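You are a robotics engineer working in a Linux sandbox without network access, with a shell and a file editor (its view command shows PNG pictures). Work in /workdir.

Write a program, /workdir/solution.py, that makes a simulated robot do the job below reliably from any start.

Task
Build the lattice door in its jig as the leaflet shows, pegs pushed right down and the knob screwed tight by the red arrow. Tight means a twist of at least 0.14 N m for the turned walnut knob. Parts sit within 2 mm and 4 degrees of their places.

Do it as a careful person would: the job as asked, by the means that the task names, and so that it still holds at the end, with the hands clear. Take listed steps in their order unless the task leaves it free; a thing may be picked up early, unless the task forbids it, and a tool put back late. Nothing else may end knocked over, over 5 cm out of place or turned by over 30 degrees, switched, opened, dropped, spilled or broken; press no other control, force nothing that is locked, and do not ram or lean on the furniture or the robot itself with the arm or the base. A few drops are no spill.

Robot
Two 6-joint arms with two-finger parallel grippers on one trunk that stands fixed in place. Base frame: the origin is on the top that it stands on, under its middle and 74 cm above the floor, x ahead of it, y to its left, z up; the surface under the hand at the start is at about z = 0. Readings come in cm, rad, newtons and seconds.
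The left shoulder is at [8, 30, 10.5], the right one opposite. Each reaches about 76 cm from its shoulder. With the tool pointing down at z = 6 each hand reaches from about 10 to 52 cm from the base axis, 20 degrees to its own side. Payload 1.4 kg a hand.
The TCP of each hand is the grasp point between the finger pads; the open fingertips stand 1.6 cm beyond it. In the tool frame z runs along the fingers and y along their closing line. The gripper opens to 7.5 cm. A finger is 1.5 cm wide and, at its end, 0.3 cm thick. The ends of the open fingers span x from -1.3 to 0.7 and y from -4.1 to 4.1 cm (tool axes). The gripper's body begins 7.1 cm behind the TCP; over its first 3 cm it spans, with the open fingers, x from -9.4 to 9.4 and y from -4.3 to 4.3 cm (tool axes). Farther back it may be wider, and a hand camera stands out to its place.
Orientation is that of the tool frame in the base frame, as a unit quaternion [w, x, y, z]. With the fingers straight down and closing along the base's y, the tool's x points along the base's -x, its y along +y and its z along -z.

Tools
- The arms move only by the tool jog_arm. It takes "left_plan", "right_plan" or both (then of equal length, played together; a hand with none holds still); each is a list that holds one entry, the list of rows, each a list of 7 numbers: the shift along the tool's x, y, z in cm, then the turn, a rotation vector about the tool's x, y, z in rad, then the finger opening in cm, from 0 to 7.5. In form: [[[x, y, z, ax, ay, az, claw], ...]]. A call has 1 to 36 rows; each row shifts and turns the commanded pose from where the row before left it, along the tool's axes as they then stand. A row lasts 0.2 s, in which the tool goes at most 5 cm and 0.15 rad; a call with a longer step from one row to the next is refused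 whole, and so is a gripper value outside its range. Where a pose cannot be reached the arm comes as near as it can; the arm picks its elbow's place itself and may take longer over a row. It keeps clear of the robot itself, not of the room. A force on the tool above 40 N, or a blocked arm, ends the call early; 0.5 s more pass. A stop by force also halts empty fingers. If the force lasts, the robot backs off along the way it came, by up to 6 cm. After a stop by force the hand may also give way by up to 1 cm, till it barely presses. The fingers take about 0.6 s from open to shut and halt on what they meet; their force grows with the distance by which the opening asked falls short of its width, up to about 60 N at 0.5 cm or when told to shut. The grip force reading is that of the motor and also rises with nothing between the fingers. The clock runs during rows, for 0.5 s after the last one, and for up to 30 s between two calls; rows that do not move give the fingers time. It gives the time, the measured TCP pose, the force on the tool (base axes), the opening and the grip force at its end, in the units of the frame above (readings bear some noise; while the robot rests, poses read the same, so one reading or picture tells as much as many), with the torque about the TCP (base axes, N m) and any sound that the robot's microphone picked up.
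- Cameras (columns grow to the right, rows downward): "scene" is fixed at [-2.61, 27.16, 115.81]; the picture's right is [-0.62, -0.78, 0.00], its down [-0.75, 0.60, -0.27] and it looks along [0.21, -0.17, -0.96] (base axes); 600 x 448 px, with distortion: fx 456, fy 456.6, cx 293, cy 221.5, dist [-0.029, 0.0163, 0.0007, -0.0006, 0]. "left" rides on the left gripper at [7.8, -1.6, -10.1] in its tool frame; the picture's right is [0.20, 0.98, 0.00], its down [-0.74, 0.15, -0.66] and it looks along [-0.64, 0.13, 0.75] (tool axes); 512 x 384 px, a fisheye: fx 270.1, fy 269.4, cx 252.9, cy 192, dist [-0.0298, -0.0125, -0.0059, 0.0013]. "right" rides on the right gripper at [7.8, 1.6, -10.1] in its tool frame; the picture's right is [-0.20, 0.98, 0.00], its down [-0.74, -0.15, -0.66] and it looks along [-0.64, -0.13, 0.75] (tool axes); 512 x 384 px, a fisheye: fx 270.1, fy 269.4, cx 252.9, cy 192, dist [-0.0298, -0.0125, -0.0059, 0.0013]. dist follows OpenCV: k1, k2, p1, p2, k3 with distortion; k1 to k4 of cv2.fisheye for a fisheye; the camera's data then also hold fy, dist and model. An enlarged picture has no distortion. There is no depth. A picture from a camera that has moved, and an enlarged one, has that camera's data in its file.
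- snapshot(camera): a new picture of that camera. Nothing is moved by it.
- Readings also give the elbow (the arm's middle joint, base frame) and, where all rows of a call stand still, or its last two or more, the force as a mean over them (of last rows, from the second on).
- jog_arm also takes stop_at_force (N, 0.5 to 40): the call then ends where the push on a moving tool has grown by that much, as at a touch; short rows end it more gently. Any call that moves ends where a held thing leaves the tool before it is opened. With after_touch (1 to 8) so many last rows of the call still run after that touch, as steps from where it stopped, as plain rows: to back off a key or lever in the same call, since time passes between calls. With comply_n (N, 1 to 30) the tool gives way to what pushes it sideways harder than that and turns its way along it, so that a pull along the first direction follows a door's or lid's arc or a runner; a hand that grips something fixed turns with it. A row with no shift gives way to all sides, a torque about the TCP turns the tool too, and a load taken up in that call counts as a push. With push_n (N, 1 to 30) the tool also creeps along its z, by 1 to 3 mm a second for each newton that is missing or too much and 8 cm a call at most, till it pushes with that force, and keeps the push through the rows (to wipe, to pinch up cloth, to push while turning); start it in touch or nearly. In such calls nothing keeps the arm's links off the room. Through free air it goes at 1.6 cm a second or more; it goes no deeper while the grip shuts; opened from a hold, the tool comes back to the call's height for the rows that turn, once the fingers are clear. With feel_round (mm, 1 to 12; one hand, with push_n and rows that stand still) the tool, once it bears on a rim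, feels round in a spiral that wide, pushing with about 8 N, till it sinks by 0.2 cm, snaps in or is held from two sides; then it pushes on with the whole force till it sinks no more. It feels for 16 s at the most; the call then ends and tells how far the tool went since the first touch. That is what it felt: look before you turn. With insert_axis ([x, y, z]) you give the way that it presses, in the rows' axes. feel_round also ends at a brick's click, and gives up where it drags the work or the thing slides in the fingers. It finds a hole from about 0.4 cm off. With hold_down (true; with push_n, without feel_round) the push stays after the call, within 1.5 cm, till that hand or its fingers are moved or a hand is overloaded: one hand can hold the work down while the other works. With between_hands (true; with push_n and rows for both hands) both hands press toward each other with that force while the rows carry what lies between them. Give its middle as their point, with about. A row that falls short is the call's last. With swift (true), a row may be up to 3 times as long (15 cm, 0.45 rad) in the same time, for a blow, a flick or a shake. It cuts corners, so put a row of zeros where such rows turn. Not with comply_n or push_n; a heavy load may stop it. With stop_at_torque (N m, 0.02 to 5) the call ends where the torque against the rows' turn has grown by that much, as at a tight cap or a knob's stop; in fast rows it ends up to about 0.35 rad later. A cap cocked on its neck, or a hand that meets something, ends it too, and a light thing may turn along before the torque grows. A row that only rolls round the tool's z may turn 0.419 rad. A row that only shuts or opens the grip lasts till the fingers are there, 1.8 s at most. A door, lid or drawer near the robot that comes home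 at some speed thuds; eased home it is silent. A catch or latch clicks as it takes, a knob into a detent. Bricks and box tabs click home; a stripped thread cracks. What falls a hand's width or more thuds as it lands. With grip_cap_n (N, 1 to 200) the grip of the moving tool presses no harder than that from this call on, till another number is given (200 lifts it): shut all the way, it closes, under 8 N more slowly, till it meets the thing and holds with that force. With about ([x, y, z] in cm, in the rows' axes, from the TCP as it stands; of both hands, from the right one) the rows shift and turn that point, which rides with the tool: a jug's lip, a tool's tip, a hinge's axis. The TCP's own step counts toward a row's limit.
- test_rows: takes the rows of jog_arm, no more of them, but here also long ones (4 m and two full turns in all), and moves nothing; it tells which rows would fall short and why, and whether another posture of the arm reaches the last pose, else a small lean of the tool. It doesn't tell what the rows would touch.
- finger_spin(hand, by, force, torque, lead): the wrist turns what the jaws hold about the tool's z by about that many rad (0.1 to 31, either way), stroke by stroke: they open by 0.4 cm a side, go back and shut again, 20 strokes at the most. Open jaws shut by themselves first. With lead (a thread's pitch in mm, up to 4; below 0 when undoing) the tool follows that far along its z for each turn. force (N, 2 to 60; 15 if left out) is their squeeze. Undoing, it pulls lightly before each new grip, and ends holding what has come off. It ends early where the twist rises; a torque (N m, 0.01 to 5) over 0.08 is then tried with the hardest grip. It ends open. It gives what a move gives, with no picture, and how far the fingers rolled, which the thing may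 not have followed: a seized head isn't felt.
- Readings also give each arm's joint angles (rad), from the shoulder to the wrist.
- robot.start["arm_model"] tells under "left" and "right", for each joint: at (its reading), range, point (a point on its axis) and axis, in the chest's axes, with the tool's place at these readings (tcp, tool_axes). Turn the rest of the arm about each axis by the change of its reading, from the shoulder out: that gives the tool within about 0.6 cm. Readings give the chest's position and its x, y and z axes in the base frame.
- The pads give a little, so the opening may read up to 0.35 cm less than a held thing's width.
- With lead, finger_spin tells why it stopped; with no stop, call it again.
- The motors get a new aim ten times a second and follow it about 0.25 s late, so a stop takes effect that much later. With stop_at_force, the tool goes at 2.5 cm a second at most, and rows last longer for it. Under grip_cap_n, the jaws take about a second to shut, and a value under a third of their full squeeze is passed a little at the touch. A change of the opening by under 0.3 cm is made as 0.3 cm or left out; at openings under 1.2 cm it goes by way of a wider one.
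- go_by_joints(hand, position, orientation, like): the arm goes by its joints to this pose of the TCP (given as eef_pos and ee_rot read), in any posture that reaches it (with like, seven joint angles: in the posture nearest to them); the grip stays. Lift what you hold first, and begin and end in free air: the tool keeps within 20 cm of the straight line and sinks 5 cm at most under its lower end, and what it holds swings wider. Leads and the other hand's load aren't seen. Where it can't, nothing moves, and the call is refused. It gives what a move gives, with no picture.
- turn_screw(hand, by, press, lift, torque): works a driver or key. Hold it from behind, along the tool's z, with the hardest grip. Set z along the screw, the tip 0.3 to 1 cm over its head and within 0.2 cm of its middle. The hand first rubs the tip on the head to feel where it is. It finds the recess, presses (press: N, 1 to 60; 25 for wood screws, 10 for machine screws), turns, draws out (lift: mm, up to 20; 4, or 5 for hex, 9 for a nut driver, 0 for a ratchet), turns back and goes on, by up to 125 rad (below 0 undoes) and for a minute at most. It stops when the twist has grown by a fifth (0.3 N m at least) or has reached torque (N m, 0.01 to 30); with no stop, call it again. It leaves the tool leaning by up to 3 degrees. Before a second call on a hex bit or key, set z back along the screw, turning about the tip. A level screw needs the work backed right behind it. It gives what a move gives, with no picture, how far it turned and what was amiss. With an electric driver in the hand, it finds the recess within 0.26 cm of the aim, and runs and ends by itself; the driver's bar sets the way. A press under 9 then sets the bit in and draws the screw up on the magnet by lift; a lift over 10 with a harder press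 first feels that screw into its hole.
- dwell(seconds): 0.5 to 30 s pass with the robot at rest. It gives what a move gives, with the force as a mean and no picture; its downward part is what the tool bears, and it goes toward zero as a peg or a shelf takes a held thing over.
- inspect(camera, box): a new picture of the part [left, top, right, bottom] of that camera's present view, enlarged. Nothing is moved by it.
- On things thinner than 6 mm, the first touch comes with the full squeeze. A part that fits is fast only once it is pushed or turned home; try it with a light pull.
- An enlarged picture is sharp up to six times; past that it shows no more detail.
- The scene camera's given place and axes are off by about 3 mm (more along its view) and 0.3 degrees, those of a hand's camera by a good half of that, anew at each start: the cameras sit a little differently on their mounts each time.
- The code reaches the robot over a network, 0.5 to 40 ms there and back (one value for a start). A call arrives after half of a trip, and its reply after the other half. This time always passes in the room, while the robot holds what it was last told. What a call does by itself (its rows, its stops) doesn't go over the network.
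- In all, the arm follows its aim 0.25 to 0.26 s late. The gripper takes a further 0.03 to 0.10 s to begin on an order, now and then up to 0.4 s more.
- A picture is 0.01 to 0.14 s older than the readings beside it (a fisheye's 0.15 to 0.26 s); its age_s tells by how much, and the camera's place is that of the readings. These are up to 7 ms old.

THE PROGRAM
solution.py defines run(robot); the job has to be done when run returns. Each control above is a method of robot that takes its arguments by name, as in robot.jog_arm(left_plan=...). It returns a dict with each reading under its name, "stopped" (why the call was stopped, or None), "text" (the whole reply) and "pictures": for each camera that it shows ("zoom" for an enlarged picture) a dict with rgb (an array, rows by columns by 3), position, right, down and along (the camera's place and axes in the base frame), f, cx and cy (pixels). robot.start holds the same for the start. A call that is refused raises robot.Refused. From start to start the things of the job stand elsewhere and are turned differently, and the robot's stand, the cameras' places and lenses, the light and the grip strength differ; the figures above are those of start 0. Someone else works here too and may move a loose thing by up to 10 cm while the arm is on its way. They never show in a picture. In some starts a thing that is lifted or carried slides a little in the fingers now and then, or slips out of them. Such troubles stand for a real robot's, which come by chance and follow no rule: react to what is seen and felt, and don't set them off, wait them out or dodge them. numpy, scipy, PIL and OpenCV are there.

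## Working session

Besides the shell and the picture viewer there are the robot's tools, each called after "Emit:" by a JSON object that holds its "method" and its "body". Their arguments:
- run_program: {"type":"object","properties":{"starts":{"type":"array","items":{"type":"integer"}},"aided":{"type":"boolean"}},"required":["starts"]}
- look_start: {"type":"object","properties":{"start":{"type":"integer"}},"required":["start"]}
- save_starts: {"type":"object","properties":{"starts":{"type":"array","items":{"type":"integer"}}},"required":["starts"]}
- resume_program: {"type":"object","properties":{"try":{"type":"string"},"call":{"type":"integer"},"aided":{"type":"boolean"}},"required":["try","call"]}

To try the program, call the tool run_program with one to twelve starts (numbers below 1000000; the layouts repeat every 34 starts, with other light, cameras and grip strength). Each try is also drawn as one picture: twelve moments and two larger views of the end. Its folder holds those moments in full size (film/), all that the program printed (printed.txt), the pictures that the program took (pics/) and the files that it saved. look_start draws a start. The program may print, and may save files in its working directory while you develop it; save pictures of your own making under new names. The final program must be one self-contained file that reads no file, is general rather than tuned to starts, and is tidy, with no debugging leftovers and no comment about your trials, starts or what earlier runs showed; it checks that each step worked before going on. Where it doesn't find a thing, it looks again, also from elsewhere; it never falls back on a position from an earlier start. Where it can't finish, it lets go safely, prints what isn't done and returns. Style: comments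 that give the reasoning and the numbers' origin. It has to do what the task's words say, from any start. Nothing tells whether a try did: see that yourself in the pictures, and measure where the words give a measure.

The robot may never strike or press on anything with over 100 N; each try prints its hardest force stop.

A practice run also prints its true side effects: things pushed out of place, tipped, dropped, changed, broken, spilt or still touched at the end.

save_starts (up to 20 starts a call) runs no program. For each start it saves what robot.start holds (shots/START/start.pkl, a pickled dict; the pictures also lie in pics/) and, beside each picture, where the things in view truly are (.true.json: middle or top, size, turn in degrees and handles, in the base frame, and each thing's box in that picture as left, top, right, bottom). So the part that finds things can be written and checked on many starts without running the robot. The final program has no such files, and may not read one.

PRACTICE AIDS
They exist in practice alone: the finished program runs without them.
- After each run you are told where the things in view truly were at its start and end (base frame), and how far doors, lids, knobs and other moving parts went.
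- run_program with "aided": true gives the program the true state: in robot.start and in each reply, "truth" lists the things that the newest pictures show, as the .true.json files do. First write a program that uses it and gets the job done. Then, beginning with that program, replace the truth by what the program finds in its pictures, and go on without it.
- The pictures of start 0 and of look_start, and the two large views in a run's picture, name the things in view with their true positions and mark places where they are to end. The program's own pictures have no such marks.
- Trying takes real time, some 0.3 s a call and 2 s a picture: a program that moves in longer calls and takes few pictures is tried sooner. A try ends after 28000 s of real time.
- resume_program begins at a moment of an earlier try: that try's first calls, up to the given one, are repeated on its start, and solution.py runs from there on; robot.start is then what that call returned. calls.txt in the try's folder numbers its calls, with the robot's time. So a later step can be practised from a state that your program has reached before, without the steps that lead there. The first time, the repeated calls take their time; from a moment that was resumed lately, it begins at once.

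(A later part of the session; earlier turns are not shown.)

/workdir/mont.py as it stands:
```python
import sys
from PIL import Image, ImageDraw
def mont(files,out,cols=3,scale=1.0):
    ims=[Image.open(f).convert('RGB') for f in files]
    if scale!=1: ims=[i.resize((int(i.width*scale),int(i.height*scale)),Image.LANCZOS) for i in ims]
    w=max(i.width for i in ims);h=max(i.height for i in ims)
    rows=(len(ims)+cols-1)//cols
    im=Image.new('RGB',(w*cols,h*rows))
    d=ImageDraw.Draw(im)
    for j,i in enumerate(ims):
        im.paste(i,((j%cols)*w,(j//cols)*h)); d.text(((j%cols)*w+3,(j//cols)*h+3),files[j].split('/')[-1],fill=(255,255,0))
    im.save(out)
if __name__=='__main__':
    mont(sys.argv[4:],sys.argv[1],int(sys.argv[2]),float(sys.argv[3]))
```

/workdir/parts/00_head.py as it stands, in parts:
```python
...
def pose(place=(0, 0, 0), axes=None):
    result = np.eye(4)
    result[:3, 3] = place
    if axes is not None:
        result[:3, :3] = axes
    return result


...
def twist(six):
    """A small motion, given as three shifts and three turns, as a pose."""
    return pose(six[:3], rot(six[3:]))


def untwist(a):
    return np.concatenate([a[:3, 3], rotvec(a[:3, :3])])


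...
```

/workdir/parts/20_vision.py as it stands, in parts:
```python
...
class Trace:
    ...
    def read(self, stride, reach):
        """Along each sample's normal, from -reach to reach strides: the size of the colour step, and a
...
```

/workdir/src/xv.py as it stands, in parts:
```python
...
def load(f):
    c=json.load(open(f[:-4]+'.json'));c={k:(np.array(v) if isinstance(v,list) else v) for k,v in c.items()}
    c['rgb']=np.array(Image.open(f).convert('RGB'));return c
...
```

```bash
cd /workdir && cat src/xlib.py src/dv.py src/t1.py src/xv.py src/e3.py
```

```text
import numpy as np, time, pickle, math
from scipy.spatial.transform import Rotation as Rot
np.set_printoptions(precision=3,suppress=True,linewidth=200)
def q2R(q): return Rot.from_quat([q[1],q[2],q[3],q[0]]).as_matrix()
def R2q(R):
    q=Rot.from_matrix(R).as_quat(); return [float(q[3]),float(q[0]),float(q[1]),float(q[2])]
DOWN=np.diag([-1.,1,-1])
def rv(v): return Rot.from_rotvec(v).as_matrix()
def lg(R): return Rot.from_matrix(R).as_rotvec()
def Rz(a): return rv([0,0,a])
def Ry(a): return rv([0,a,0])
def Rx(a): return rv([a,0,0])
LO=np.array([-2.58,-1.536,0.035,-1.536,-1.536,-2.059]);HI=np.array([2.58,2.059,3.054,1.536,1.536,2.059])
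def base(h): return np.array([6.,30. if h=='left' else -30.,10.5])
def jq(h,a):
    s=-1 if h=='left' else 1
    return np.array([s*a[0],a[1],a[3],a[4],s*(a[5]-np.pi/2),s*a[6]])
def fk(h,q):
    R=Rz(q[0]);p=base(h)+R@[2,0,0]
    R=R@Ry(q[1]);p=p+R@[0,0,26.4]
    R=R@Ry(q[2]);p=p+R@[-6,0,24.5]
    R=R@Ry(q[3]);p=p+R@[0,0,7.4]
    R=R@Rx(q[4])@Rz(q[5])
    return p+R@[4.4,0,16.63],R
def ik(h,p,R):
    w=p-R@[4.4,0,16.63]-base(h)
    q0=math.atan2(w[1],w[0]);M=Rz(-q0)@R
    q4=-math.asin(np.clip(M[1,2],-1,1));pit=math.atan2(M[0,2],M[2,2])%(2*np.pi);q5=math.atan2(M[1,0],M[1,1])
    r=math.hypot(w[0],w[1])-2-7.4*math.sin(pit);z=w[2]-7.4*math.cos(pit)
    L=math.hypot(6,24.5);c=(r*r+z*z-26.4**2-L*L)/(2*26.4*L)
    if abs(c)>1: return None
    e=math.acos(c);q1=math.atan2(r,z)-math.atan2(L*math.sin(e),26.4+L*c);q2=e+math.atan2(6,24.5)
    return np.array([q0,q1,q2,pit-q1-q2,q4,q5])
def ok(h,p,R,m=0.02):
    q=ik(h,np.array(p,float),R); return q is not None and np.all(q>LO+m) and np.all(q<HI-m)
class Arm:
    def __init__(s,robot,h,log):
        s.robot=robot;s.h=h;s.log=log;s.r=robot.start;s.w=7.5
        s.p=np.array(s.r[h+'_eef_pos']);s.R=q2R(s.r[h+'_ee_rot'])
    def rec(s,tag,r):
        s.r=r;s.log.append((tag,s.h,s.p.copy(),s.R.copy(),r));return r
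    def show(s,tag=''):
        r=s.r;h=s.h
        print(tag,r['time_s'],'cmd',s.p,'err',np.array(r[h+'_eef_pos'])-s.p,np.degrees(lg(q2R(r[h+'_ee_rot'])@s.R.T)),'F',r[h+'_wrist_force'],r[h+'_ft_torque'],'w',r[h+'_width'],r[h+'_finger_force'],r['stopped'])
    def go(s,p,R):
        s.p=np.array(p,float);s.R=R
        return s.rec('go',s.robot.go_by_joints(hand=s.h,position=[float(x) for x in p],orientation=R2q(R)))
    def move(s,p,R=None,w=None,step=3.,still=0,n=None,**k):
        R=s.R if R is None else R; p=np.array(p,float)
        if w is not None: s.w=w
        if not ok(s.h,p,R): print('UNREACHABLE',p,ik(s.h,p,R))
        d=lg(s.R.T@R);n=n or max(1,math.ceil(max(np.linalg.norm(p-s.p)/step,np.linalg.norm(d)/0.13)))
        rows=[];Rc=s.R
        for i in range(n):
            rows.append([float(x) for x in [*(Rc.T@(p-s.p)/n),*(d/n),s.w]]);Rc=Rc@rv(d/n)
        rows+=[[0,0,0,0,0,0,s.w]]*still
        s.p=p;s.R=R
        for i in range(0,len(rows),36):
            r=s.rec('jog',s.robot.jog_arm(**{s.h+'_plan':[rows[i:i+36]]},**k))
        return r
    def snap(s,cam=None): return s.rec('snap',s.robot.snapshot(camera=cam or s.h))
    def zoom(s,box,cam=None): return s.rec('zoom',s.robot.inspect(camera=cam or s.h,box=box))
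def proj(c,P):
    P=np.asarray(P,float)-c['position'];x=P@c['right'];y=P@c['down'];z=P@c['along']
    m=c.get('model')
    if m=='fisheye':
        r=np.hypot(x,y)+1e-12;t=np.arctan2(r,z);k=c['dist'];td=t*(1+k[0]*t**2+k[1]*t**4+k[2]*t**6+k[3]*t**8);x,y=x*td/r,y*td/r
    else:
        x,y=x/z,y/z
        if m=='radial':
            k=c['dist'];r2=x*x+y*y;g=1+k[0]*r2+k[1]*r2**2+k[4]*r2**3
            x,y=x*g+2*k[2]*x*y+k[3]*(r2+2*x*x),y*g+k[2]*(r2+2*y*y)+2*k[3]*x*y
    return np.stack([c['cx']+c['f']*x,c['cy']+c.get('fy',c['f'])*y],-1)
def boxfor(c,P,half):
    u,v=proj(c,P);H,W=c['rgb'].shape[:2]
    return [int(max(0,u-half)),int(max(0,v-half*0.75)),int(min(W,u+half)),int(min(H,v+half*0.75))]
def strip(c,xc,yc,h):
    d=np.array([[xc-h,yc,1],[xc+h,yc,1]])@np.array([c['right'],c['down'],c['along']])+c['position']
    uv=proj(c,d);v=max(0,uv[:,1].mean()-8)
    return [int(max(0,uv[0,0])),int(v),int(min(512,uv[1,0])),int(v+16)]
# dev helpers
import glob, pickle, json, time, sys, os
from PIL import Image
def _load_parts(upto=99):
    for f in sorted(glob.glob('/workdir/parts/*.py')):
        if int(os.path.basename(f)[:2])<=upto: exec(compile(open(f).read(),f,'exec'),globals())
_load_parts(globals().get('UPTO',99))
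np.set_printoptions(precision=3,suppress=True,linewidth=200)
def campose(p):
    M=np.array([p['right'],p['down'],p['along']]).T; u,s,v=np.linalg.svd(M); return pose(p['position'],u@v)
def loadpic(f):
    c=json.load(open(f[:-4]+'.json'));c={k:(np.array(v) if isinstance(v,list) else v) for k,v in c.items()}
    c['rgb']=np.array(Image.open(f).convert('RGB'));return c
def draw(view,traces=(),k=2,gain=1.3):
    im=cv2.resize(np.clip(view.rgb*gain,0,255).astype(np.uint8),None,fx=k,fy=k,interpolation=cv2.INTER_CUBIC)
    for t in traces:
        if t.view is not view: continue
        ag=getattr(t,'agreed',np.ones(len(t.pixels)))
        for p,a in zip(t.pixels,ag):
            cv2.circle(im,tuple(int(round(x)) for x in ((p+.5)*k-.5)*16),16,(0,255,0) if a>.3 else (255,255,0) if a>.1 else (255,0,0),-1,cv2.LINE_AA,4)
    return im
def grid(ims,cols,out='/workdir/tmp/a.png'):
    h=max(i.shape[0] for i in ims);w=max(i.shape[1] for i in ims);rows=(len(ims)+cols-1)//cols
    o=np.zeros((h*rows,w*cols,3),np.uint8)
    for j,i in enumerate(ims): o[j//cols*h:j//cols*h+i.shape[0],j%cols*w:j%cols*w+i.shape[1]]=i
    Image.fromarray(o).save(out)
exec(open('/workdir/src/dv.py').read())
def jig_shape(d):
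    H,bh,sh,bx,by,sx,sy,sw,sl=d
    blocks=[box((-12.5,12.5),(-15,15),(0,H),PLY),box((-bx,bx),(-by,by),(H,H+bh),BLUE)]
    for a in (-1,1):
        for b in (-1,1):
            blocks+=[box((a*(sx-sl),a*(sx+sw)),(b*sy,b*(sy+sw)),(H,H+sh),BEECH),box((a*sx,a*(sx+sw)),(b*(sy-sl),b*sy),(H,H+sh),BEECH)]
    return Shape(blocks,[[(-10.3,0,H),(-12.1,1.2,H),(-12.1,-1.2,H),(-10.3,0,H)]],spacing=0.53)
D0=[1.2,0.35,0.6,6.95,9.45,9.95,12.45,0.85,4.0]
def finger(s):
    return Block([(x,s*y,z) for z,xb,y0,y1 in ((1.7,-.6,0,.33),(-1.1,-3.0,0,.85),(-6,-8,0.1,2.7),(-7.5,-9.6,.1,2.7)) for x in (xb,.72) for y in (y0,y1)],BLACK)
FING=[Shape([finger(s)],spacing=5) for s in (1,-1)]
BODY=Shape([box((-10,1),(-7,7),(-20,-6.5),BLACK)],spacing=50)
def q2R(q): return Rotation.from_quat([q[1],q[2],q[3],q[0]]).as_matrix()
if __name__=='__main__':
    log=pickle.load(open('/workdir/runs/007_start6/log.pkl','rb'))
    J=jig_shape(D0);print(len(J.rows))
    pal=Palette()
    sv=[View(l[4]['pictures']['zoom'],campose(l[4]['pictures']['zoom']),pal) for l in log if l[0]=='zoom' and l[4]['pictures']['zoom']['rgb'].shape[1]==600][:4]
    T=pose([34,1,0]);t=time.time();f=match(sv,[(J,T)],T,[1,1,.5,.005,.005,.02]);print(time.time()-t,untwist(f.motion@T),f.score,f.support)
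    T=f.motion@T
    ims=[draw(v,f.traces,1) for v in sv[:2]]
    data=[];last=None
    for tag,h,p,R,r in log:
        if tag in('jog','go'): last=r;cmd=pose(p,R)
        if tag=='zoom' and r['pictures']['zoom']['rgb'].shape[1]==512 and 240<r['pictures']['zoom']['f']<290 and last[h+'_width']>7:
            data.append((h,last,cmd,r['pictures']['zoom']))
    print(len(data));out=[]
    for i,(h,r,cmd,pic) in enumerate(data):
        tool=pose(r[h+'_eef_pos'],q2R(r[h+'_ee_rot']))
        bl=[(FING[0],tool@pose([0,3.75,0]),.3),(FING[1],tool@pose([0,-3.75,0]),.3),(BODY,tool,.2)]
        v=View(pic,campose(pic),pal,bl)
        t=time.time();f=match([v],[(J,T)],tool@pose([0,0,-8]),[.7,.7,.7,.04,.04,.05])
        true=inv(f.motion)@tool
        if i%12==0: print(i,h,'%.2f'%(time.time()-t),round(f.score,2),round(f.support),untwist(inv(tool)@true)*[1,1,1,57.3,57.3,57.3])
        if i%28==0: ims.append(draw(v,f.traces,1))
        out.append((h,r,cmd,pic,tool,true,f.score,f.support))
    pickle.dump((T,out),open('/workdir/tmp/cal.pkl','wb'))
    grid(ims,4)
exec(open('/workdir/src/xlib.py').read())
import cv2,json,glob
from PIL import Image
def load(f):
    c=json.load(open(f[:-4]+'.json'));c={k:(np.array(v) if isinstance(v,list) else v) for k,v in c.items()}
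    c['rgb']=np.array(Image.open(f).convert('RGB'));return c
def ortho(cs,cx,cy,z,w,h,res,yaw=0,grid=1):
    X,Y=np.meshgrid(np.arange(int(w/res))*res-w/2,np.arange(int(h/res))*res-h/2)
    # image right=-y, up=+x
    P=np.stack([-Y,-X,0*X],-1)@Rz(yaw).T+[cx,cy,z]
    out=np.zeros(X.shape+(3,),np.uint8)
    for c in cs:
        uv=proj(c,P).astype(np.float32);H,W=c['rgb'].shape[:2]
        m=(uv[...,0]>0)&(uv[...,0]<W-1)&(uv[...,1]>0)&(uv[...,1]<H-1)&((P-c['position'])@c['along']>0)
        out[m]=cv2.remap(c['rgb'],uv[...,0],uv[...,1],cv2.INTER_CUBIC)[m]
    if grid:
        for g in np.arange(-60,60,grid):
            u=int(round((-g+w/2)/res));v=int(round((-g+h/2)/res))
            if 0<=u<out.shape[1]: out[::8,u]=(0,0,255);cv2.putText(out,'%g'%g,(u+2,12),0,0.4,(255,0,255))
            if 0<=v<out.shape[0]: out[v,::8]=(0,0,255);cv2.putText(out,'%g'%g,(2,v-2),0,0.4,(255,0,255))
    return out
def unproj(c,uv,z):
    uv=np.asarray(uv,float);d=((uv[...,0:1]-c['cx'])/c['f'])*c['right']+((uv[...,1:2]-c['cy'])/c['f'])*c['down']+c['along']
    return c['position']+d*((z-c['position'][2])/d[...,2:3])
def run(robot):
    log=[];A=Arm(robot,'left',log);B=Arm(robot,'right',log)
    S=robot.start['pictures']['scene'];rng=np.random.default_rng(1)
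    A.go([35,33,12],DOWN);B.go([35,-33,12],DOWN)
    for b in ([100,0,400,4],[100,0,400,1],[250,100,254,104],[100,-50,400,50],[100.5,20.5,300.5,60]):
        try: r=A.zoom(b);p=r['pictures']['zoom'];print(b,r['text'],p['f'],p['cx'],p['cy'])
        except robot.Refused as e: print(b,e)
    A.move([25,45,12],Rz(.6)@DOWN);B.move([25,-48,12],Rz(-.6)@DOWN)
    for P in [[x,y,1] for x in (27,41) for y in (-8,12)]: A.zoom(boxfor(S,P,45),'scene')
    for M,sg in ((A,1),(B,-1)):
        c=robot.start['pictures'][M.h];n=0
        M.move([35,25*sg,12],DOWN)
        while n<45:
            R=Rz(rng.uniform(-np.pi,np.pi))@Ry(rng.uniform(-.35,.35))@DOWN
            tgt=np.array([34+rng.uniform(-9,9),2+rng.uniform(-10,10),rng.uniform(6,15)])
            p=tgt-R@[3,0,0]
            q=ik(M.h,p,R);q0=ik(M.h,M.p,M.R)
            if not ok(M.h,p,R,.08) or abs(q[5]-q0[5])>2.5: continue
            if not all(ok(M.h,M.p+(p-M.p)*t,M.R@rv(lg(M.R.T@R)*t)) for t in np.linspace(0,1,12)): continue
            M.move(p,R,still=1);n+=1
            M.zoom(strip(c,0,-.6,.95))
            if n%9==0:
                for ax in (0,1):
                    for d in (.15,.15,-.15,-.15):
                        M.move(M.p+np.eye(3)[ax]*d,still=0);M.zoom(strip(c,0,-.6,.95))
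        M.go([30,25*sg,12],DOWN)
        for w in (7.5,5,3,1.5,0.5,0):
            M.move(M.p,w=w,still=5);M.show();M.zoom([126,100,380,230],M.h);M.zoom([0,100,512,300],M.h)
        M.move([25,45*sg,12],Rz(.6*sg)@DOWN,w=7.5)
    p=np.array([45,-15,40.]);v=p-S['position'];v/=np.linalg.norm(v)
    z=np.array([1,.3,0]);z=z-v*(z@v);z/=np.linalg.norm(z)
    for R in (np.array([v,np.cross(z,v),z]).T,np.array([-v,np.cross(z,-v),z]).T,np.array([np.cross(v,z),v,z]).T,np.array([np.cross(-v,z),-v,z]).T):
        print(ik('right',p,R))
        if not ok('right',p,R): continue
        B.go(p,R)
        for w in (7.5,1.0):
            B.move(p,w=w,still=5);B.show()
            B.zoom(boxfor(S,p-R@[0,0,8],90),'scene');B.zoom(boxfor(S,p-R@[0,0,2],45),'scene')
    pickle.dump(log,open('log.pkl','wb'))
```

View /workdir/start0/pics/000_scene.png

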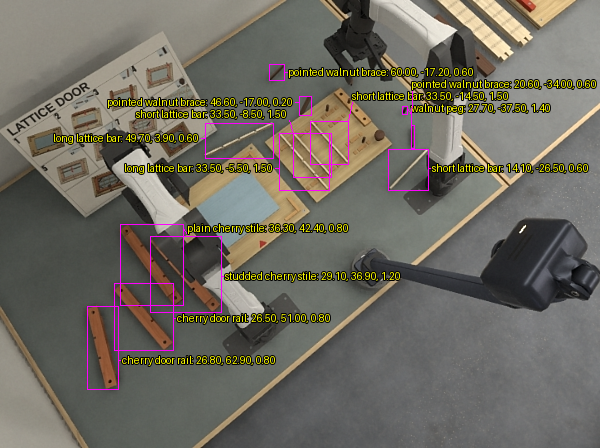

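```bash
cd /workdir && ls runs/006_start4/pics | grep png | tr '\n' ' '; cat src/e2.py; ls shots/0 shots/0/pics; head -c 2500 shots/0/pics/*scene.true.json
```

```text
000_left.png 000_right.png 000_scene.png 003_scene.png 004_zoom.png 005_zoom.png 006_zoom.png 007_zoom.png 008_zoom.png 009_zoom.png 010_zoom.png 011_zoom.png 012_zoom.png 013_zoom.png 014_zoom.png 015_zoom.png 020_left.png 021_zoom.png 022_zoom.png 023_zoom.png 024_zoom.png 025_zoom.png 026_zoom.png 029_left.png 030_zoom.png 031_zoom.png 032_zoom.png 033_zoom.png 036_left.png 037_zoom.png 038_zoom.png 039_zoom.png 040_zoom.png 041_zoom.png 044_right.png 045_zoom.png 046_zoom.png 047_zoom.png 050_right.png 051_zoom.png 052_zoom.png 053_zoom.png 055_right.png 056_zoom.png 057_zoom.png 060_right.png 061_zoom.png 062_zoom.png def run(robot):
    log=[];A=Arm(robot,'left',log);B=Arm(robot,'right',log)
    def at(A,pts,half=45,cam=None):
        c=A.snap(cam)['pictures'][cam or A.h]
        for P in pts:
            try: A.zoom(boxfor(c,P,half),cam)
            except robot.Refused as e: print(e)
    A.go([15,62,14],Rz(1.3)@DOWN);B.go([15,-62,14],Rz(-1.3)@DOWN)
    at(A,[[x,y,1] for x in (26,34,42) for y in (28,10)]+[[x,y,1] for x in (27,39) for y in (45,-3,-18)],45,'scene')
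    # leaflet
    A.move([25,50,12],Rz(.6)@DOWN)
    A.move([40,20,12],DOWN)
    A.move([44,20,22],Ry(-0.7)@DOWN,still=2)
    at(A,[[61,10,6],[61,27,6],[66,4,14],[66,14,14],[66,24,14],[66,33,14]],50)
    # frame members
    A.move([36,45,10],DOWN);A.move([33,43,5],DOWN,still=2)
    at(A,[[32.7,42.1,1.6],[27.7,42.1,1.6],[34.4,47.3,1.6],[30,53.3,1.6]],40)
    A.move([33,47,6],Rz(1.57)@DOWN,still=2)
    at(A,[[32.7,42.1,1.6],[22,42.1,1.6],[43,42.1,1.6],[30,53.3,1.6],[24,53,1.6]],45)
    # knob, pegs, braces
    B.move([25,-45,10],Rz(-.6)@DOWN)
    B.move([33,-27,6],DOWN,still=2)
    at(B,[[37.9,-26.4,.6],[35.8,-32.2,.6],[36.6,-20.6,2]],45)
    B.move([37,-31,6],Rz(1.57)@DOWN,still=2)
    at(B,[[37.9,-26.4,.6],[35.8,-32.2,.6],[36.6,-20.6,2]],45)
    B.move([20,-21,8],DOWN,still=2)
    at(B,[[24,-20,2],[28.7,-11.9,2]],45)
    B.move([17,-21,6],Ry(-.6)@DOWN,still=2)
    at(B,[[24,-20,2],[28.7,-11.9,2]],45)
    pickle.dump(log,open('log.pkl','wb'))
shots/0:
pics
start.pkl

shots/0/pics:
000_left.json
000_left.png
000_left.true.json
000_right.json
000_right.png
000_right.true.json
000_scene.json
000_scene.png
000_scene.true.json
{"time_s": 0.0, "things": [{"name": "studded cherry stile", "centre": [29.1, 36.9, 1.2], "size": [24.7, 2.6, 2.4], "yaw": 4.0, "tilt": 0, "foot_top_z": [0.0, 2.4], "box": [150, 236, 221, 312]}, {"name": "cherry door rail", "centre": [26.5, 51.0, 0.8], "size": [19.7, 2.6, 1.6], "yaw": -175.0, "tilt": 0, "foot_top_z": [0.0, 1.6], "box": [114, 283, 173, 350]}, {"name": "plain cherry stile", "centre": [36.3, 42.4, 0.8], "size": [24.7, 2.6, 1.6], "yaw": -180.0, "tilt": 0, "foot_top_z": [0.0, 1.6], "box": [120, 224, 183, 305]}, {"name": "cherry door rail", "centre": [26.8, 62.9, 0.8], "size": [19.7, 2.6, 1.6], "yaw": -19.0, "tilt": 0, "foot_top_z": [0.0, 1.6],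 "box": [87, 306, 118, 389]}, {"name": "long lattice bar", "centre": [49.7, 3.9, 0.6], "size": [20.6, 0.5, 1.2], "yaw": -101.0, "tilt": 0, "foot_top_z": [0.0, 1.2], "box": [205, 123, 273, 158]}, {"name": "long lattice bar", "centre": [33.5, -5.5, 1.5], "size": [20.6, 0.5, 1.2], "yaw": 0.0, "tilt": 0, "foot_top_z": [0.9, 2.1], "box": [279, 133, 329, 190]}, {"name": "short lattice bar", "centre": [33.5, -8.5, 1.5], "size": [15.6, 0.5, 1.2], "yaw": 0.0, "tilt": 0, "foot_top_z": [0.9, 2.1], "box": [293, 133, 331, 177]}, {"name": "short lattice bar", "centre": [14.1, -26.5, 0.6], "size": [15.6, 0.5, 1.2], "yaw": 97.0, "tilt": 0, "foot_top_z": [0.0, 1.2], "box": [388, 149, 428, 190]}, {"name": "short lattice bar", "centre": [33.5, -14.5, 1.5], "size": [15.6, 0.5, 1.2], "yaw": 0.0, "tilt": 0, "foot_top_z": [0.9, 2.1], "box": [310, 121, 348, 164]}, {"name": "pointed walnut brace", "centre": [45.6, -33.4, 0.6], "size": [6.3, 0.4, 1.2], "yaw": -42.0, "tilt": 0, "foot_top_z": [0.0, 1.2]}, {"name": "walnut peg", "centre": [27.8, -22.0, 2.3], "size": [0.8, 0.8, 2.8], "yaw": 179.0, "tilt": 0, "foot_top_z": [0.9, 3.7]}, {"name": "pointed walnut brace", "centre": [60.0, -17.2, 0.6], "size": [6.3, 0.4, 1.2], "yaw": -79.0, "tilt": 0, "foot_top_z": [0.0, 1.2], "box": [269, 64, 284, 80]}, {"name": "walnut peg", "centre": [27.7, -37.5, 1.4], "size": [0.8, 0.8, 2.8], "yaw": -71.0, "tilt": 0, "foot_top_z": [0.0, 2.8], "box": [402, 106, 407, 114]}, {"name": "pointed walnut brace", "centre": [46.6, -17.0, 0.2], "size": [6.3, 0.4, 1.2], "yaw": 117.0, "tilt": 90, "foot_top_z": [0.0, 0.4], "box": [299, 96, 311, 115]}, {"name": "walnut peg", "centre": [39.1, -26.5, 2.3], "size": [0.8, 0.8, 2.8], "yaw": -90.0, "tilt": 0, "foot_top_z": [0.9, 3.7]}, {"name": "pointed walnut brace", "centre": [20.6, -34.0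, 0.6], "size": [6.3, 0.4, 1.2], "y
```

```bash
cd /workdir/runs/006_start4/pics && python3 /workdir/mont.py /workdir/tmp/m0.png 3 1 030_zoom.png 031_zoom.png 032_zoom.png 037_zoom.png 038_zoom.png 040_zoom.png && python3 /workdir/mont.py /workdir/tmp/m1.png 3 1 045_zoom.png 046_zoom.png 047_zoom.png 056_zoom.png 061_zoom.png 062_zoom.png && python3 /workdir/mont.py /workdir/tmp/m2.png 3 1 02[1-6]_zoom.png
```

```text
(no output)
```

View /workdir/tmp/m0.png

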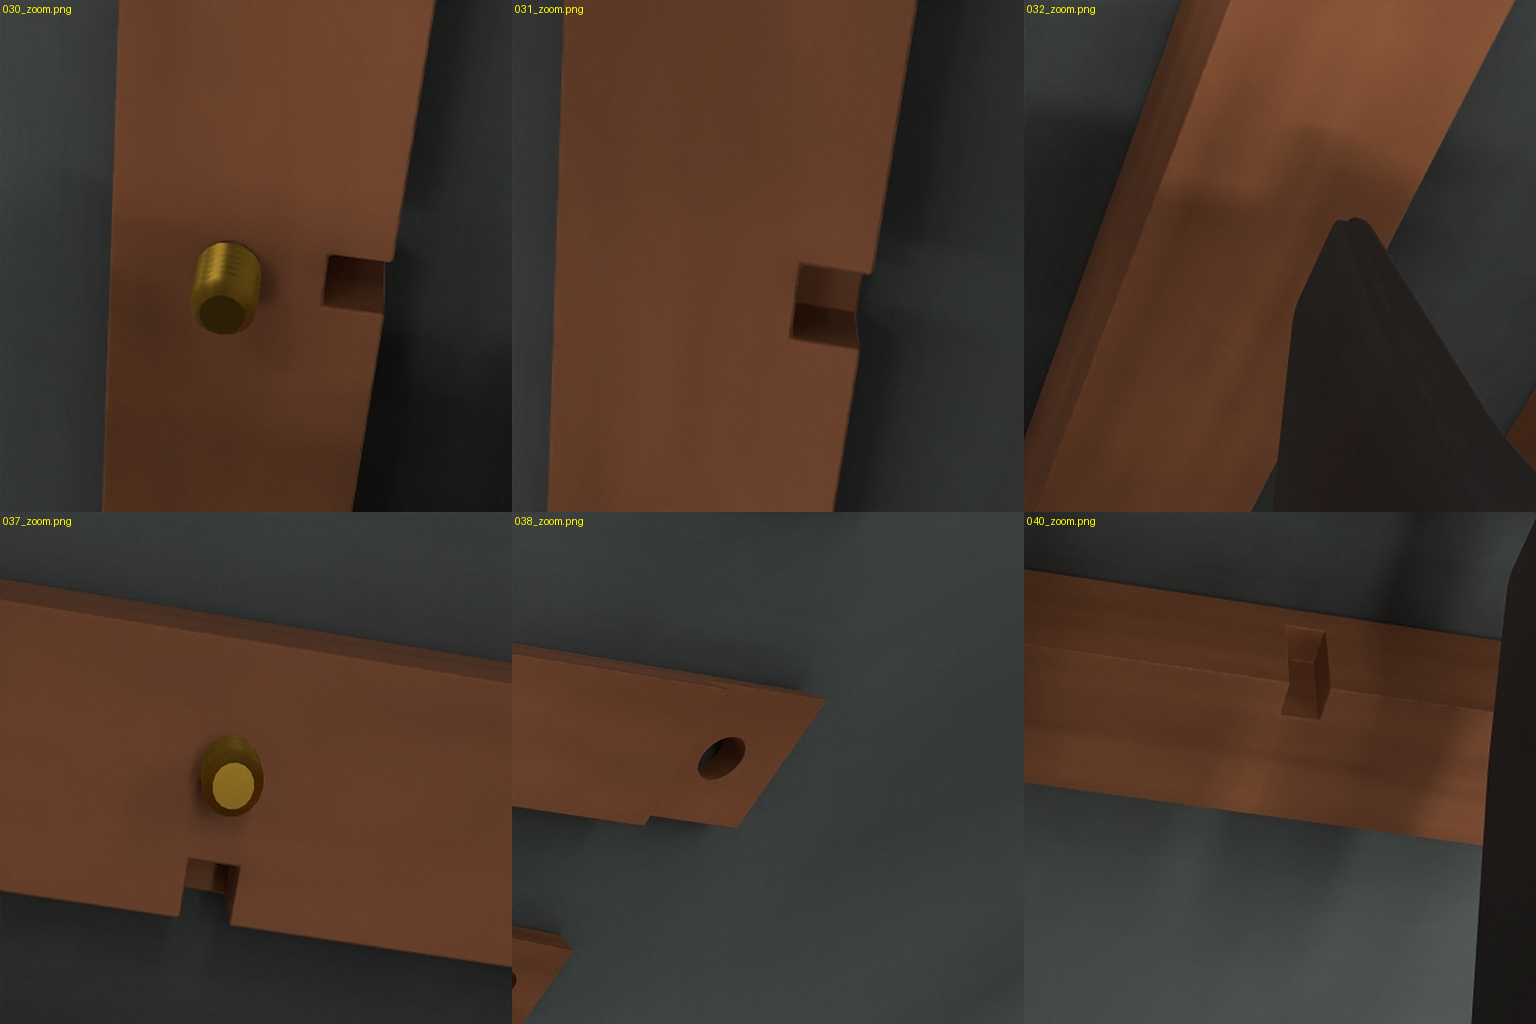

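View /workdir/tmp/m1.png

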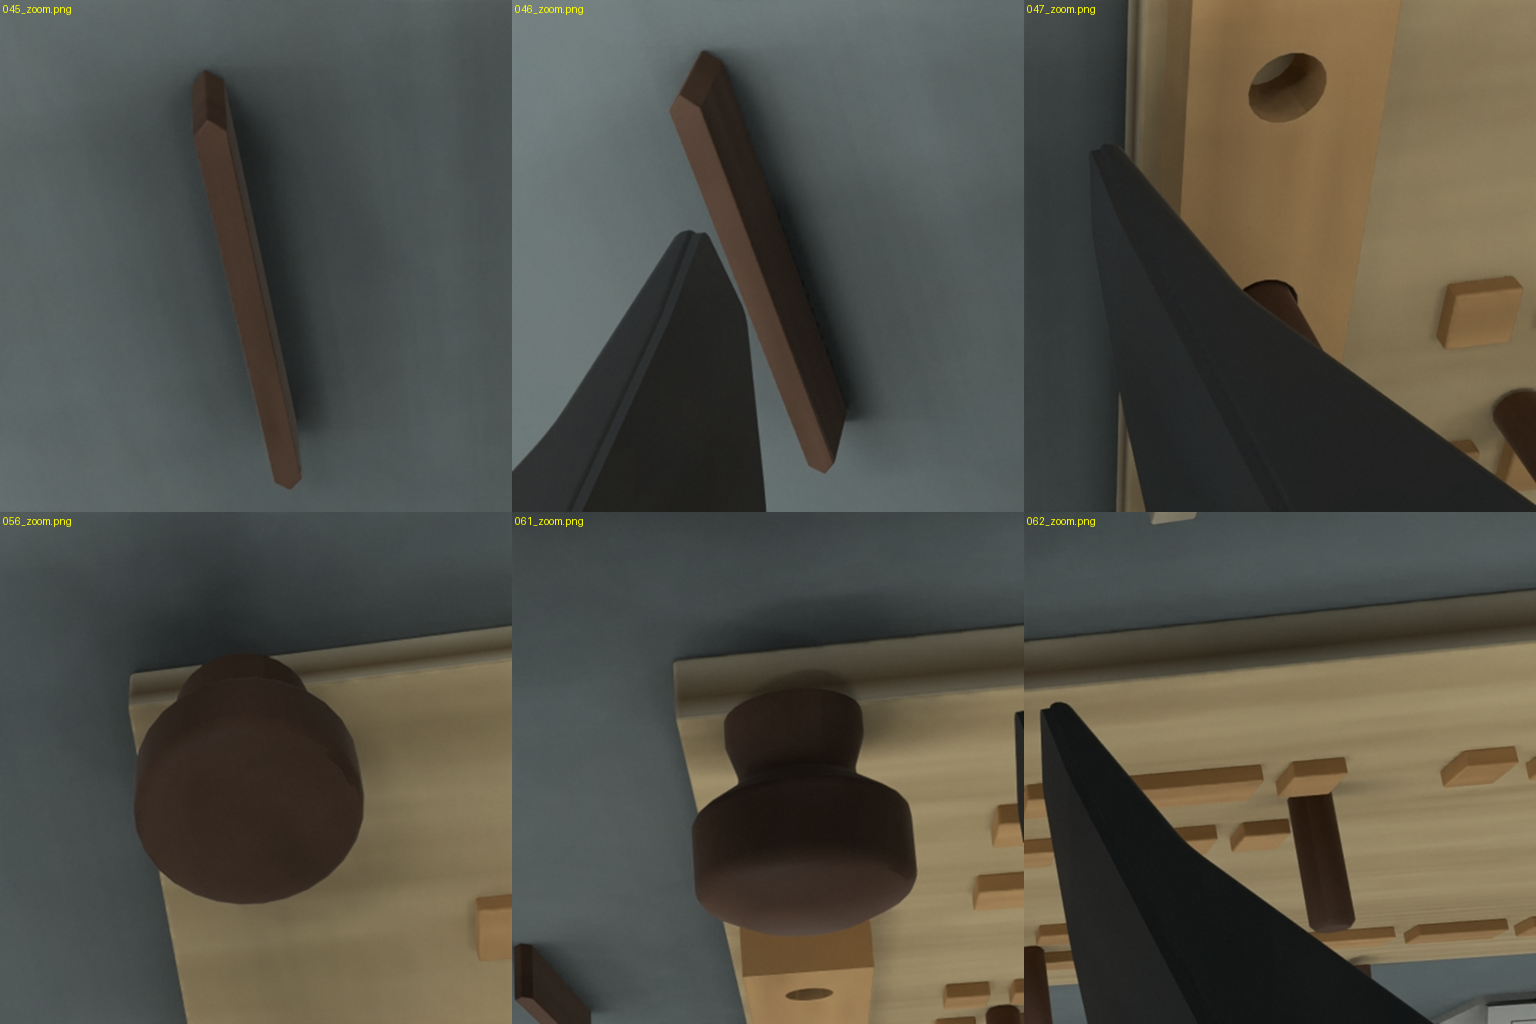

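View /workdir/tmp/m2.png

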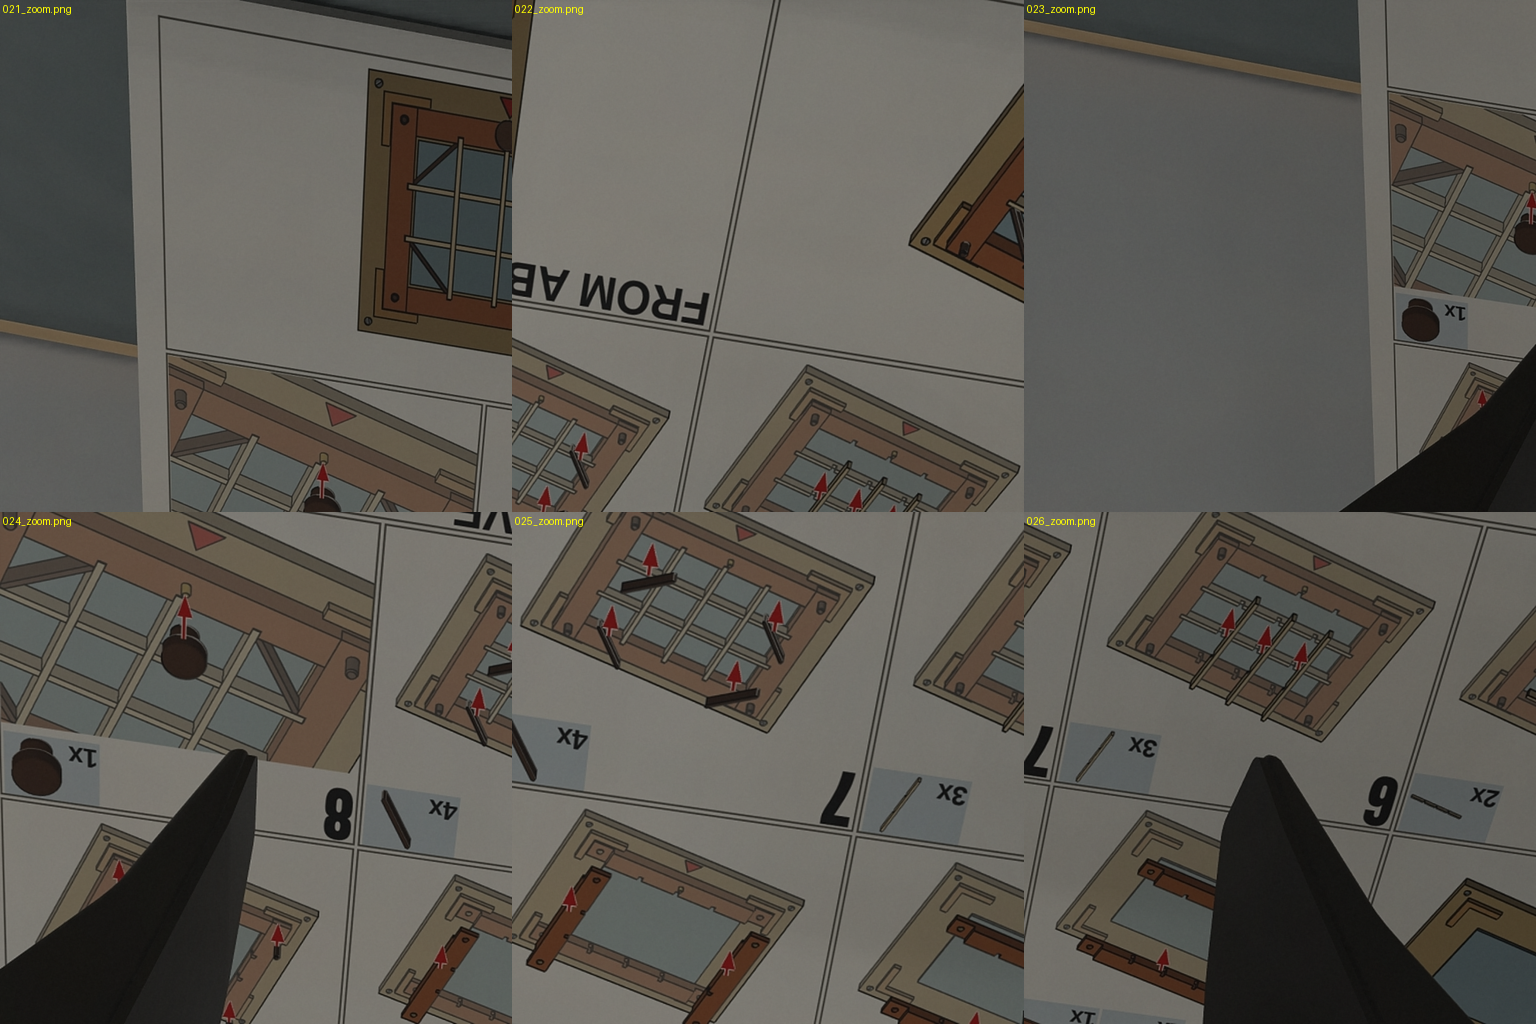

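```bash
cd /workdir && cat > src/c1.py <<'EOF'
exec(open('/workdir/src/dv.py').read())
import importlib.util
ns={};exec(open('/workdir/src/xlib.py').read(),ns)
fk,ik,jq=ns['fk'],ns['ik'],ns['jq']
T,out=pickle.load(open('/workdir/tmp/cal.pkl','rb'))
print(untwist(T))
def FK(h,q):
    p,R=fk(h,q);return pose(p,R)
for H in ('left','right'):
    D=[o for o in out if o[0]==H and o[6]>.25 and o[7]>60]
    Q=np.array([ik(H,o[4][:3,3],o[4][:3,:3]) for o in D])
    Qc=np.array([ik(H,o[2][:3,3],o[2][:3,:3]) for o in D])
    Qt=np.array([ik(H,o[5][:3,3],o[5][:3,:3]) for o in D])
    print(H,len(D))
    print('read-cmd deg mean',np.degrees((Q-Qc).mean(0)),'sd',np.degrees((Q-Qc).std(0)))
    print('true-read deg mean',np.degrees((Qt-Q).mean(0)),'sd',np.degrees((Qt-Q).std(0)))
    S=np.sign(Qc-Q)
    def model(x,i,mode):
        q=Q[i]+x[:6]
        if mode>=1:
            # gravity lever arms
            a1=Q[i][1];a2=a1+Q[i][2];a3=a2+Q[i][3]
            r=np.hypot(*(D[i][4][:2,3]-ns['base'](H)[:2]))
            q=q+np.array([0,x[12]*(r-35)/30,x[13]*(r-26.4*np.sin(a1)-20)/30,x[14]*np.sin(a3),x[15]*Q[i][4],0])
        if mode>=2: q=q+x[16:22]*S[i]
        if mode>=3: q=q+x[22:28]*(Q[i]-Q.mean(0))
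        return twist(np.r_[x[28:31],0,0,0])@FK(H,q)@twist(x[6:12])
    for mode in (0,1,2,3):
        def res(x):
            r=[untwist(inv(model(x,i,mode)@pose([3,0,3]))@D[i][5]@pose([3,0,3]))*[1,1,1,15,15,15] for i in range(len(D))]
            return np.r_[np.ravel(r),x[:6]*.5,x[6:9]*.1,x[9:12]*5,x[12:28]*.3,x[28:]*.05]
        f=least_squares(res,np.zeros(31),loss='soft_l1',f_scale=.05);x=f.x
        r=res(x)[:6*len(D)].reshape(-1,6)
        print(mode,'rms',np.sqrt((r**2).mean(0)),'med',np.median(abs(r),0));print('  off',np.degrees(x[:6]),'mount',x[6:9],np.degrees(x[9:12]),'base',x[28:]);print('  g',np.degrees(x[12:16]),'bl',np.degrees(x[16:22]),'sc',x[22:28])
    for i in range(len(D)):
        if 7<=i<=28: print(i,'cmd',D[i][2][:3,3],'read',D[i][4][:3,3]-D[i][2][:3,3],'true',D[i][5][:3,3]-D[i][2][:3,3],np.degrees(Qt[i]-Q[i]))
EOF
python3 src/c1.py
```

```text
[34.389  2.239 -0.003  0.    -0.003  0.005]
left 85
read-cmd deg mean [ 0.092 -0.096  0.32  -0.208  0.261  0.127] sd [0.16  0.392 0.512 0.319 0.203 0.215]
true-read deg mean [ 0.473 -0.841  1.388 -1.137  0.429 -1.247] sd [0.207 0.433 0.839 0.495 0.148 0.262]
0 rms [0.079 0.068 0.115 0.039 0.05  0.051] med [0.043 0.048 0.065 0.028 0.04  0.028]
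  off [ 0.798 -0.068 -0.081 -0.339  0.455 -0.924] mount [-0.094 -0.013 -0.424] [ 0.034 -0.121 -0.008] base [-0.31   0.081 -0.557]
  g [-0.  0. -0.  0.] bl [-0.  0. -0. -0. -0.  0.] sc [-0.  0.  0. -0.  0. -0.]
1 rms [0.075 0.066 0.116 0.035 0.038 0.05 ] med [0.039 0.046 0.065 0.023 0.027 0.027]
  off [ 0.862  0.056 -0.301 -0.525  0.452 -0.862] mount [-0.06  -0.023 -0.057] [ 0.057 -0.119 -0.006] base [-0.389  0.102 -0.1  ]
  g [ 0.004  1.218  0.165 -0.48 ] bl [ 0.  0. -0. -0.  0. -0.] sc [ 0.  0.  0. -0.  0. -0.]
2 rms [0.07  0.059 0.115 0.037 0.039 0.048] med [0.036 0.034 0.057 0.023 0.028 0.027]
  off [ 0.726  0.082 -0.202 -0.63   0.437 -0.958] mount [-0.059 -0.006 -0.072] [ 0.045 -0.121 -0.009] base [-0.356  0.15  -0.067]
  g [-0.055  1.078  0.296 -0.451] bl [-0.071  0.031 -0.008 -0.003 -0.014  0.007] sc [-0.  0. -0. -0. -0. -0.]
3 rms [0.069 0.059 0.114 0.037 0.039 0.044] med [0.034 0.033 0.056 0.022 0.03  0.028]
  off [ 0.754  0.207 -0.18  -0.772  0.432 -0.929] mount [-0.076 -0.009 -0.117] [ 0.046 -0.115 -0.008] base [-0.402  0.183 -0.029]
  g [-0.083  1.024  0.333 -0.201] bl [-0.065  0.031 -0.011 -0.008 -0.02   0.008] sc [-0.004 -0.001 -0.     0.    -0.004 -0.001]
7 cmd [38.937 -1.763 13.345] read [-0.137 -0.187  0.155] true [-0.162  0.006  0.126] [ 0.375 -1.462  2.617 -1.619  0.414 -0.777]
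8 cmd [30.169  9.409  8.097] read [-0.049 -0.019 -0.117] true [-0.059  0.024 -0.154] [ 0.454 -0.833  1.045 -1.087  0.451 -1.283]
9 cmd [30.319  9.409  8.097] read [-0.149 -0.019 -0.077] true [-0.163  0.004 -0.108] [ 0.423 -0.813  1.004 -1.065  0.455 -1.276]
10 cmd [30.469  9.409  8.097] read [-0.179  0.021  0.003] true [-0.129  0.099 -0.028] [ 0.581 -0.813  0.999 -1.089  0.487 -1.21 ]
11 cmd [30.319  9.409  8.097] read [-0.029  0.001  0.013] true [ 0.004  0.061 -0.028] [ 0.527 -0.794  1.    -1.089  0.467 -1.218]
12 cmd [30.169  9.409  8.097] read [ 0.051 -0.039  0.003] true [ 0.117  0.058 -0.039] [ 0.618 -0.772  0.976 -1.067  0.474 -1.206]
13 cmd [30.169  9.559  8.097] read [ 0.031 -0.029 -0.107] true [ 0.003  0.005 -0.149] [ 0.42  -0.848  1.076 -1.102  0.45  -1.28 ]
14 cmd [30.169  9.709  8.097] read [ 0.001 -0.069 -0.067] true [-0.015 -0.058 -0.118] [ 0.416 -0.774  0.994 -1.077  0.478 -1.254]
15 cmd [30.169  9.559  8.097] read [-0.029  0.031 -0.067] true [-0.     0.087 -0.106] [ 0.513 -0.796  0.992 -1.082  0.451 -1.221]
16 cmd [30.169  9.409  8.097] read [0.011 0.041 0.033] true [ 0.072  0.156 -0.01 ] [ 0.643 -0.839  1.06  -1.12   0.48  -1.213]
17 cmd [29.764  4.398 13.164] read [ 0.026  0.242 -0.304] true [ 0.02   0.471 -0.26 ] [ 0.519 -0.85   0.993 -0.783  0.286 -1.286]
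18 cmd [30.513  3.138 10.363] read [-0.113  0.152  0.157] true [-0.098  0.377  0.078] [ 0.522 -0.652  0.999 -0.933  0.541 -1.422]
19 cmd [30.605 -4.458  9.637] read [ 0.005 -0.012  0.213] true [0.122 0.267 0.078] [ 0.555 -0.823  1.583 -1.13   0.235 -1.074]
20 cmd [26.176 -6.743 10.579] read [ 0.024 -0.017 -0.009] true [ 0.08   0.18  -0.391] [ 0.419 -0.484  1.544 -1.375  0.562 -1.509]
21 cmd [36.713 11.5    9.565] read [-0.043  0.05  -0.135] true [-0.121  0.172  0.019] [ 0.476 -1.115  1.095 -0.785  0.618 -0.833]
22 cmd [30.508 10.629  8.048] read [ 0.042  0.091 -0.098] true [0.135 0.266 0.21 ] [ 0.297 -0.785  0.164  0.114 -0.039 -0.957]
23 cmd [30.534  7.327 12.097] read [ 0.016  0.013 -0.127] true [ 0.029  0.074 -0.106] [ 0.302 -0.566  0.639 -0.316  0.382 -1.589]
24 cmd [26.229 -0.187  6.363] read [-0.009  0.017  0.027] true [ 0.006  0.171 -0.413] [ 0.539 -0.097  0.859 -1.114  0.727 -1.505]
25 cmd [24.484  1.973  8.636] read [-0.254  0.077 -0.156] true [-0.35   0.226 -0.317] [ 0.243 -0.528  0.984 -0.944  0.42  -1.511]
26 cmd [24.634  1.973  8.636] read [-0.144  0.097 -0.136] true [-0.283  0.234 -0.323] [ 0.166 -0.517  1.032 -0.967  0.415 -1.519]
27 cmd [24.784  1.973  8.636] read [-0.184  0.167 -0.146] true [-0.392  0.293 -0.266] [-0.005 -0.553  0.937 -0.804  0.293 -1.64 ]
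28 cmd [24.634  1.973  8.636] read [-0.034  0.147 -0.096] true [-0.175  0.297 -0.239] [ 0.172 -0.559  0.985 -0.88   0.411 -1.506]
right 85
read-cmd deg mean [-0.022  0.009  0.056  0.077 -0.092 -0.15 ] sd [0.149 0.369 0.45  0.272 0.241 0.273]
true-read deg mean [ 0.157  1.075 -1.6    0.343  0.445 -1.512] sd [0.16  0.407 0.583 0.32  0.177 0.203]
0 rms [0.07  0.071 0.133 0.043 0.042 0.044] med [0.057 0.044 0.123 0.031 0.026 0.031]
  off [ 0.219  0.159 -0.515  0.251  0.368 -1.455] mount [-0.078 -0.124 -0.489] [ 0.028 -0.158 -0.002] base [ 0.289  0.289 -0.647]
  g [ 0.  0.  0. -0.] bl [-0.  0.  0. -0. -0. -0.] sc [ 0.  0.  0. -0.  0. -0.]
1 rms [0.069 0.068 0.13  0.042 0.04  0.043] med [0.051 0.038 0.112 0.023 0.02  0.03 ]
  off [ 0.201 -0.067 -0.338  0.099  0.357 -1.473] mount [-0.086 -0.122 -0.355] [ 0.036 -0.183 -0.002] base [ 0.313  0.329 -0.495]
  g [ 0.411  0.355  0.479 -0.265] bl [-0. -0.  0.  0. -0. -0.] sc [-0. -0.  0. -0.  0. -0.]
2 rms [0.061 0.063 0.13  0.042 0.04  0.039] med [0.047 0.034 0.107 0.027 0.021 0.033]
  off [ 0.222  0.06  -0.509  0.138  0.366 -1.447] mount [-0.08  -0.124 -0.391] [ 0.036 -0.177 -0.002] base [ 0.293  0.295 -0.515]
  g [ 0.277  0.504  0.341 -0.23 ] bl [-0.066  0.03   0.005 -0.017 -0.013 -0.045] sc [-0.  0.  0.  0.  0.  0.]
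3 rms [0.061 0.062 0.131 0.041 0.04  0.038] med [0.047 0.033 0.105 0.027 0.023 0.027]
  off [ 0.203 -0.154 -0.71   0.594  0.368 -1.469] mount [-0.078 -0.121 -0.389] [ 0.035 -0.178 -0.002] base [ 0.34   0.363 -0.743]
  g [ 0.484  0.272  0.159 -0.135] bl [-0.069  0.032  0.005 -0.015 -0.015 -0.04 ] sc [ 0.003 -0.     0.001 -0.006 -0.002 -0.001]
7 cmd [24.834  4.473  7.347] read [-0.094 -0.053  0.023] true [ 0.482  0.475 -0.318] [-0.193  1.446 -1.68  -0.115  0.362 -1.526]
8 cmd [24.956  4.987 12.146] read [ 0.034  0.013 -0.096] true [ 0.455  0.412 -0.28 ] [ 0.108  0.973 -0.955 -0.135  0.52  -1.678]
9 cmd [25.106  4.987 12.146] read [-0.026 -0.017 -0.086] true [ 0.334  0.383 -0.271] [ 0.179  0.878 -0.816 -0.214  0.519 -1.608]
10 cmd [25.256  4.987 12.146] read [-0.166 -0.017 -0.076] true [ 0.176  0.402 -0.255] [ 0.213  0.913 -0.88  -0.171  0.518 -1.591]
11 cmd [25.106  4.987 12.146] read [ 0.064 -0.057 -0.066] true [ 0.484  0.356 -0.254] [ 0.121  0.959 -0.921 -0.199  0.522 -1.653]
12 cmd [24.956  4.987 12.146] read [ 0.094 -0.017 -0.046] true [ 0.653  0.324 -0.252] [-0.123  1.027 -0.982 -0.138  0.463 -1.724]
13 cmd [24.956  5.137 12.146] read [ 0.104 -0.127 -0.046] true [ 0.599  0.239 -0.255] [-0.032  1.066 -1.038 -0.066  0.455 -1.7  ]
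14 cmd [24.956  5.287 12.146] read [-0.006 -0.137  0.054] true [ 0.584  0.193 -0.141] [-0.148  0.997 -0.962 -0.165  0.511 -1.752]
15 cmd [24.956  5.137 12.146] read [ 0.054 -0.027  0.084] true [ 0.534  0.348 -0.136] [ 0.011  1.    -0.91  -0.195  0.512 -1.65 ]
16 cmd [24.956  4.987 12.146] read [0.134 0.073 0.024] true [ 0.556  0.467 -0.184] [ 0.091  0.95  -0.867 -0.211  0.494 -1.655]
17 cmd [33.437  5.515 12.513] read [-0.197  0.035  0.257] true [0.147 0.31  0.159] [ 0.215  1.513 -2.395  0.772  0.494 -1.728]
18 cmd [28.356  6.224  7.419] read [ 0.024  0.106 -0.069] true [ 0.331  0.145 -0.251] [-0.053  1.044 -1.281  0.419  0.594 -1.52 ]
19 cmd [31.578 -6.482  6.717] read [ 0.062  0.122 -0.037] true [ 0.644  0.253 -0.044] [ 0.102  0.794 -1.523  0.03   0.743 -1.328]
20 cmd [25.935 -6.459 11.137] read [0.135 0.029 0.033] true [ 0.373  0.782 -0.101] [ 0.405  1.742 -1.542  0.137  0.38  -0.969]
21 cmd [37.85  -2.274 14.418] read [-0.09   0.004  0.172] true [-0.052  0.233  0.246] [ 0.511  0.471 -0.886  0.117  0.552 -1.449]
22 cmd [43.58  -0.058  6.879] read [ 0.12  -0.132  0.331] true [0.3   0.006 0.338] [ 0.316  0.921 -1.686  0.521  0.653 -1.511]
23 cmd [31.924 -4.141 10.29 ] read [ 0.006 -0.049 -0.14 ] true [ 0.213  0.097 -0.048] [ 0.278  0.689 -1.237  0.405  0.71  -1.286]
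24 cmd [ 40.825 -10.015   6.937] read [ 0.125 -0.005  0.073] true [0.498 0.07  0.227] [ 0.144  0.663 -1.579  0.403  0.466 -1.324]
25 cmd [32.664 -6.895 10.468] read [ 0.026  0.015 -0.098] true [0.225 0.187 0.031] [ 0.348  0.599 -1.199  0.331  0.594 -1.29 ]
26 cmd [32.814 -6.895 10.468] read [-0.124 -0.005 -0.078] true [0.069 0.163 0.061] [ 0.322  0.568 -1.172  0.317  0.536 -1.314]
27 cmd [32.964 -6.895 10.468] read [-0.074  0.065  0.012] true [0.087 0.302 0.158] [ 0.451  0.608 -1.248  0.348  0.558 -1.271]
28 cmd [32.814 -6.895 10.468] read [ 0.006  0.075 -0.028] true [0.199 0.235 0.106] [ 0.323  0.555 -1.151  0.303  0.562 -1.321]
```

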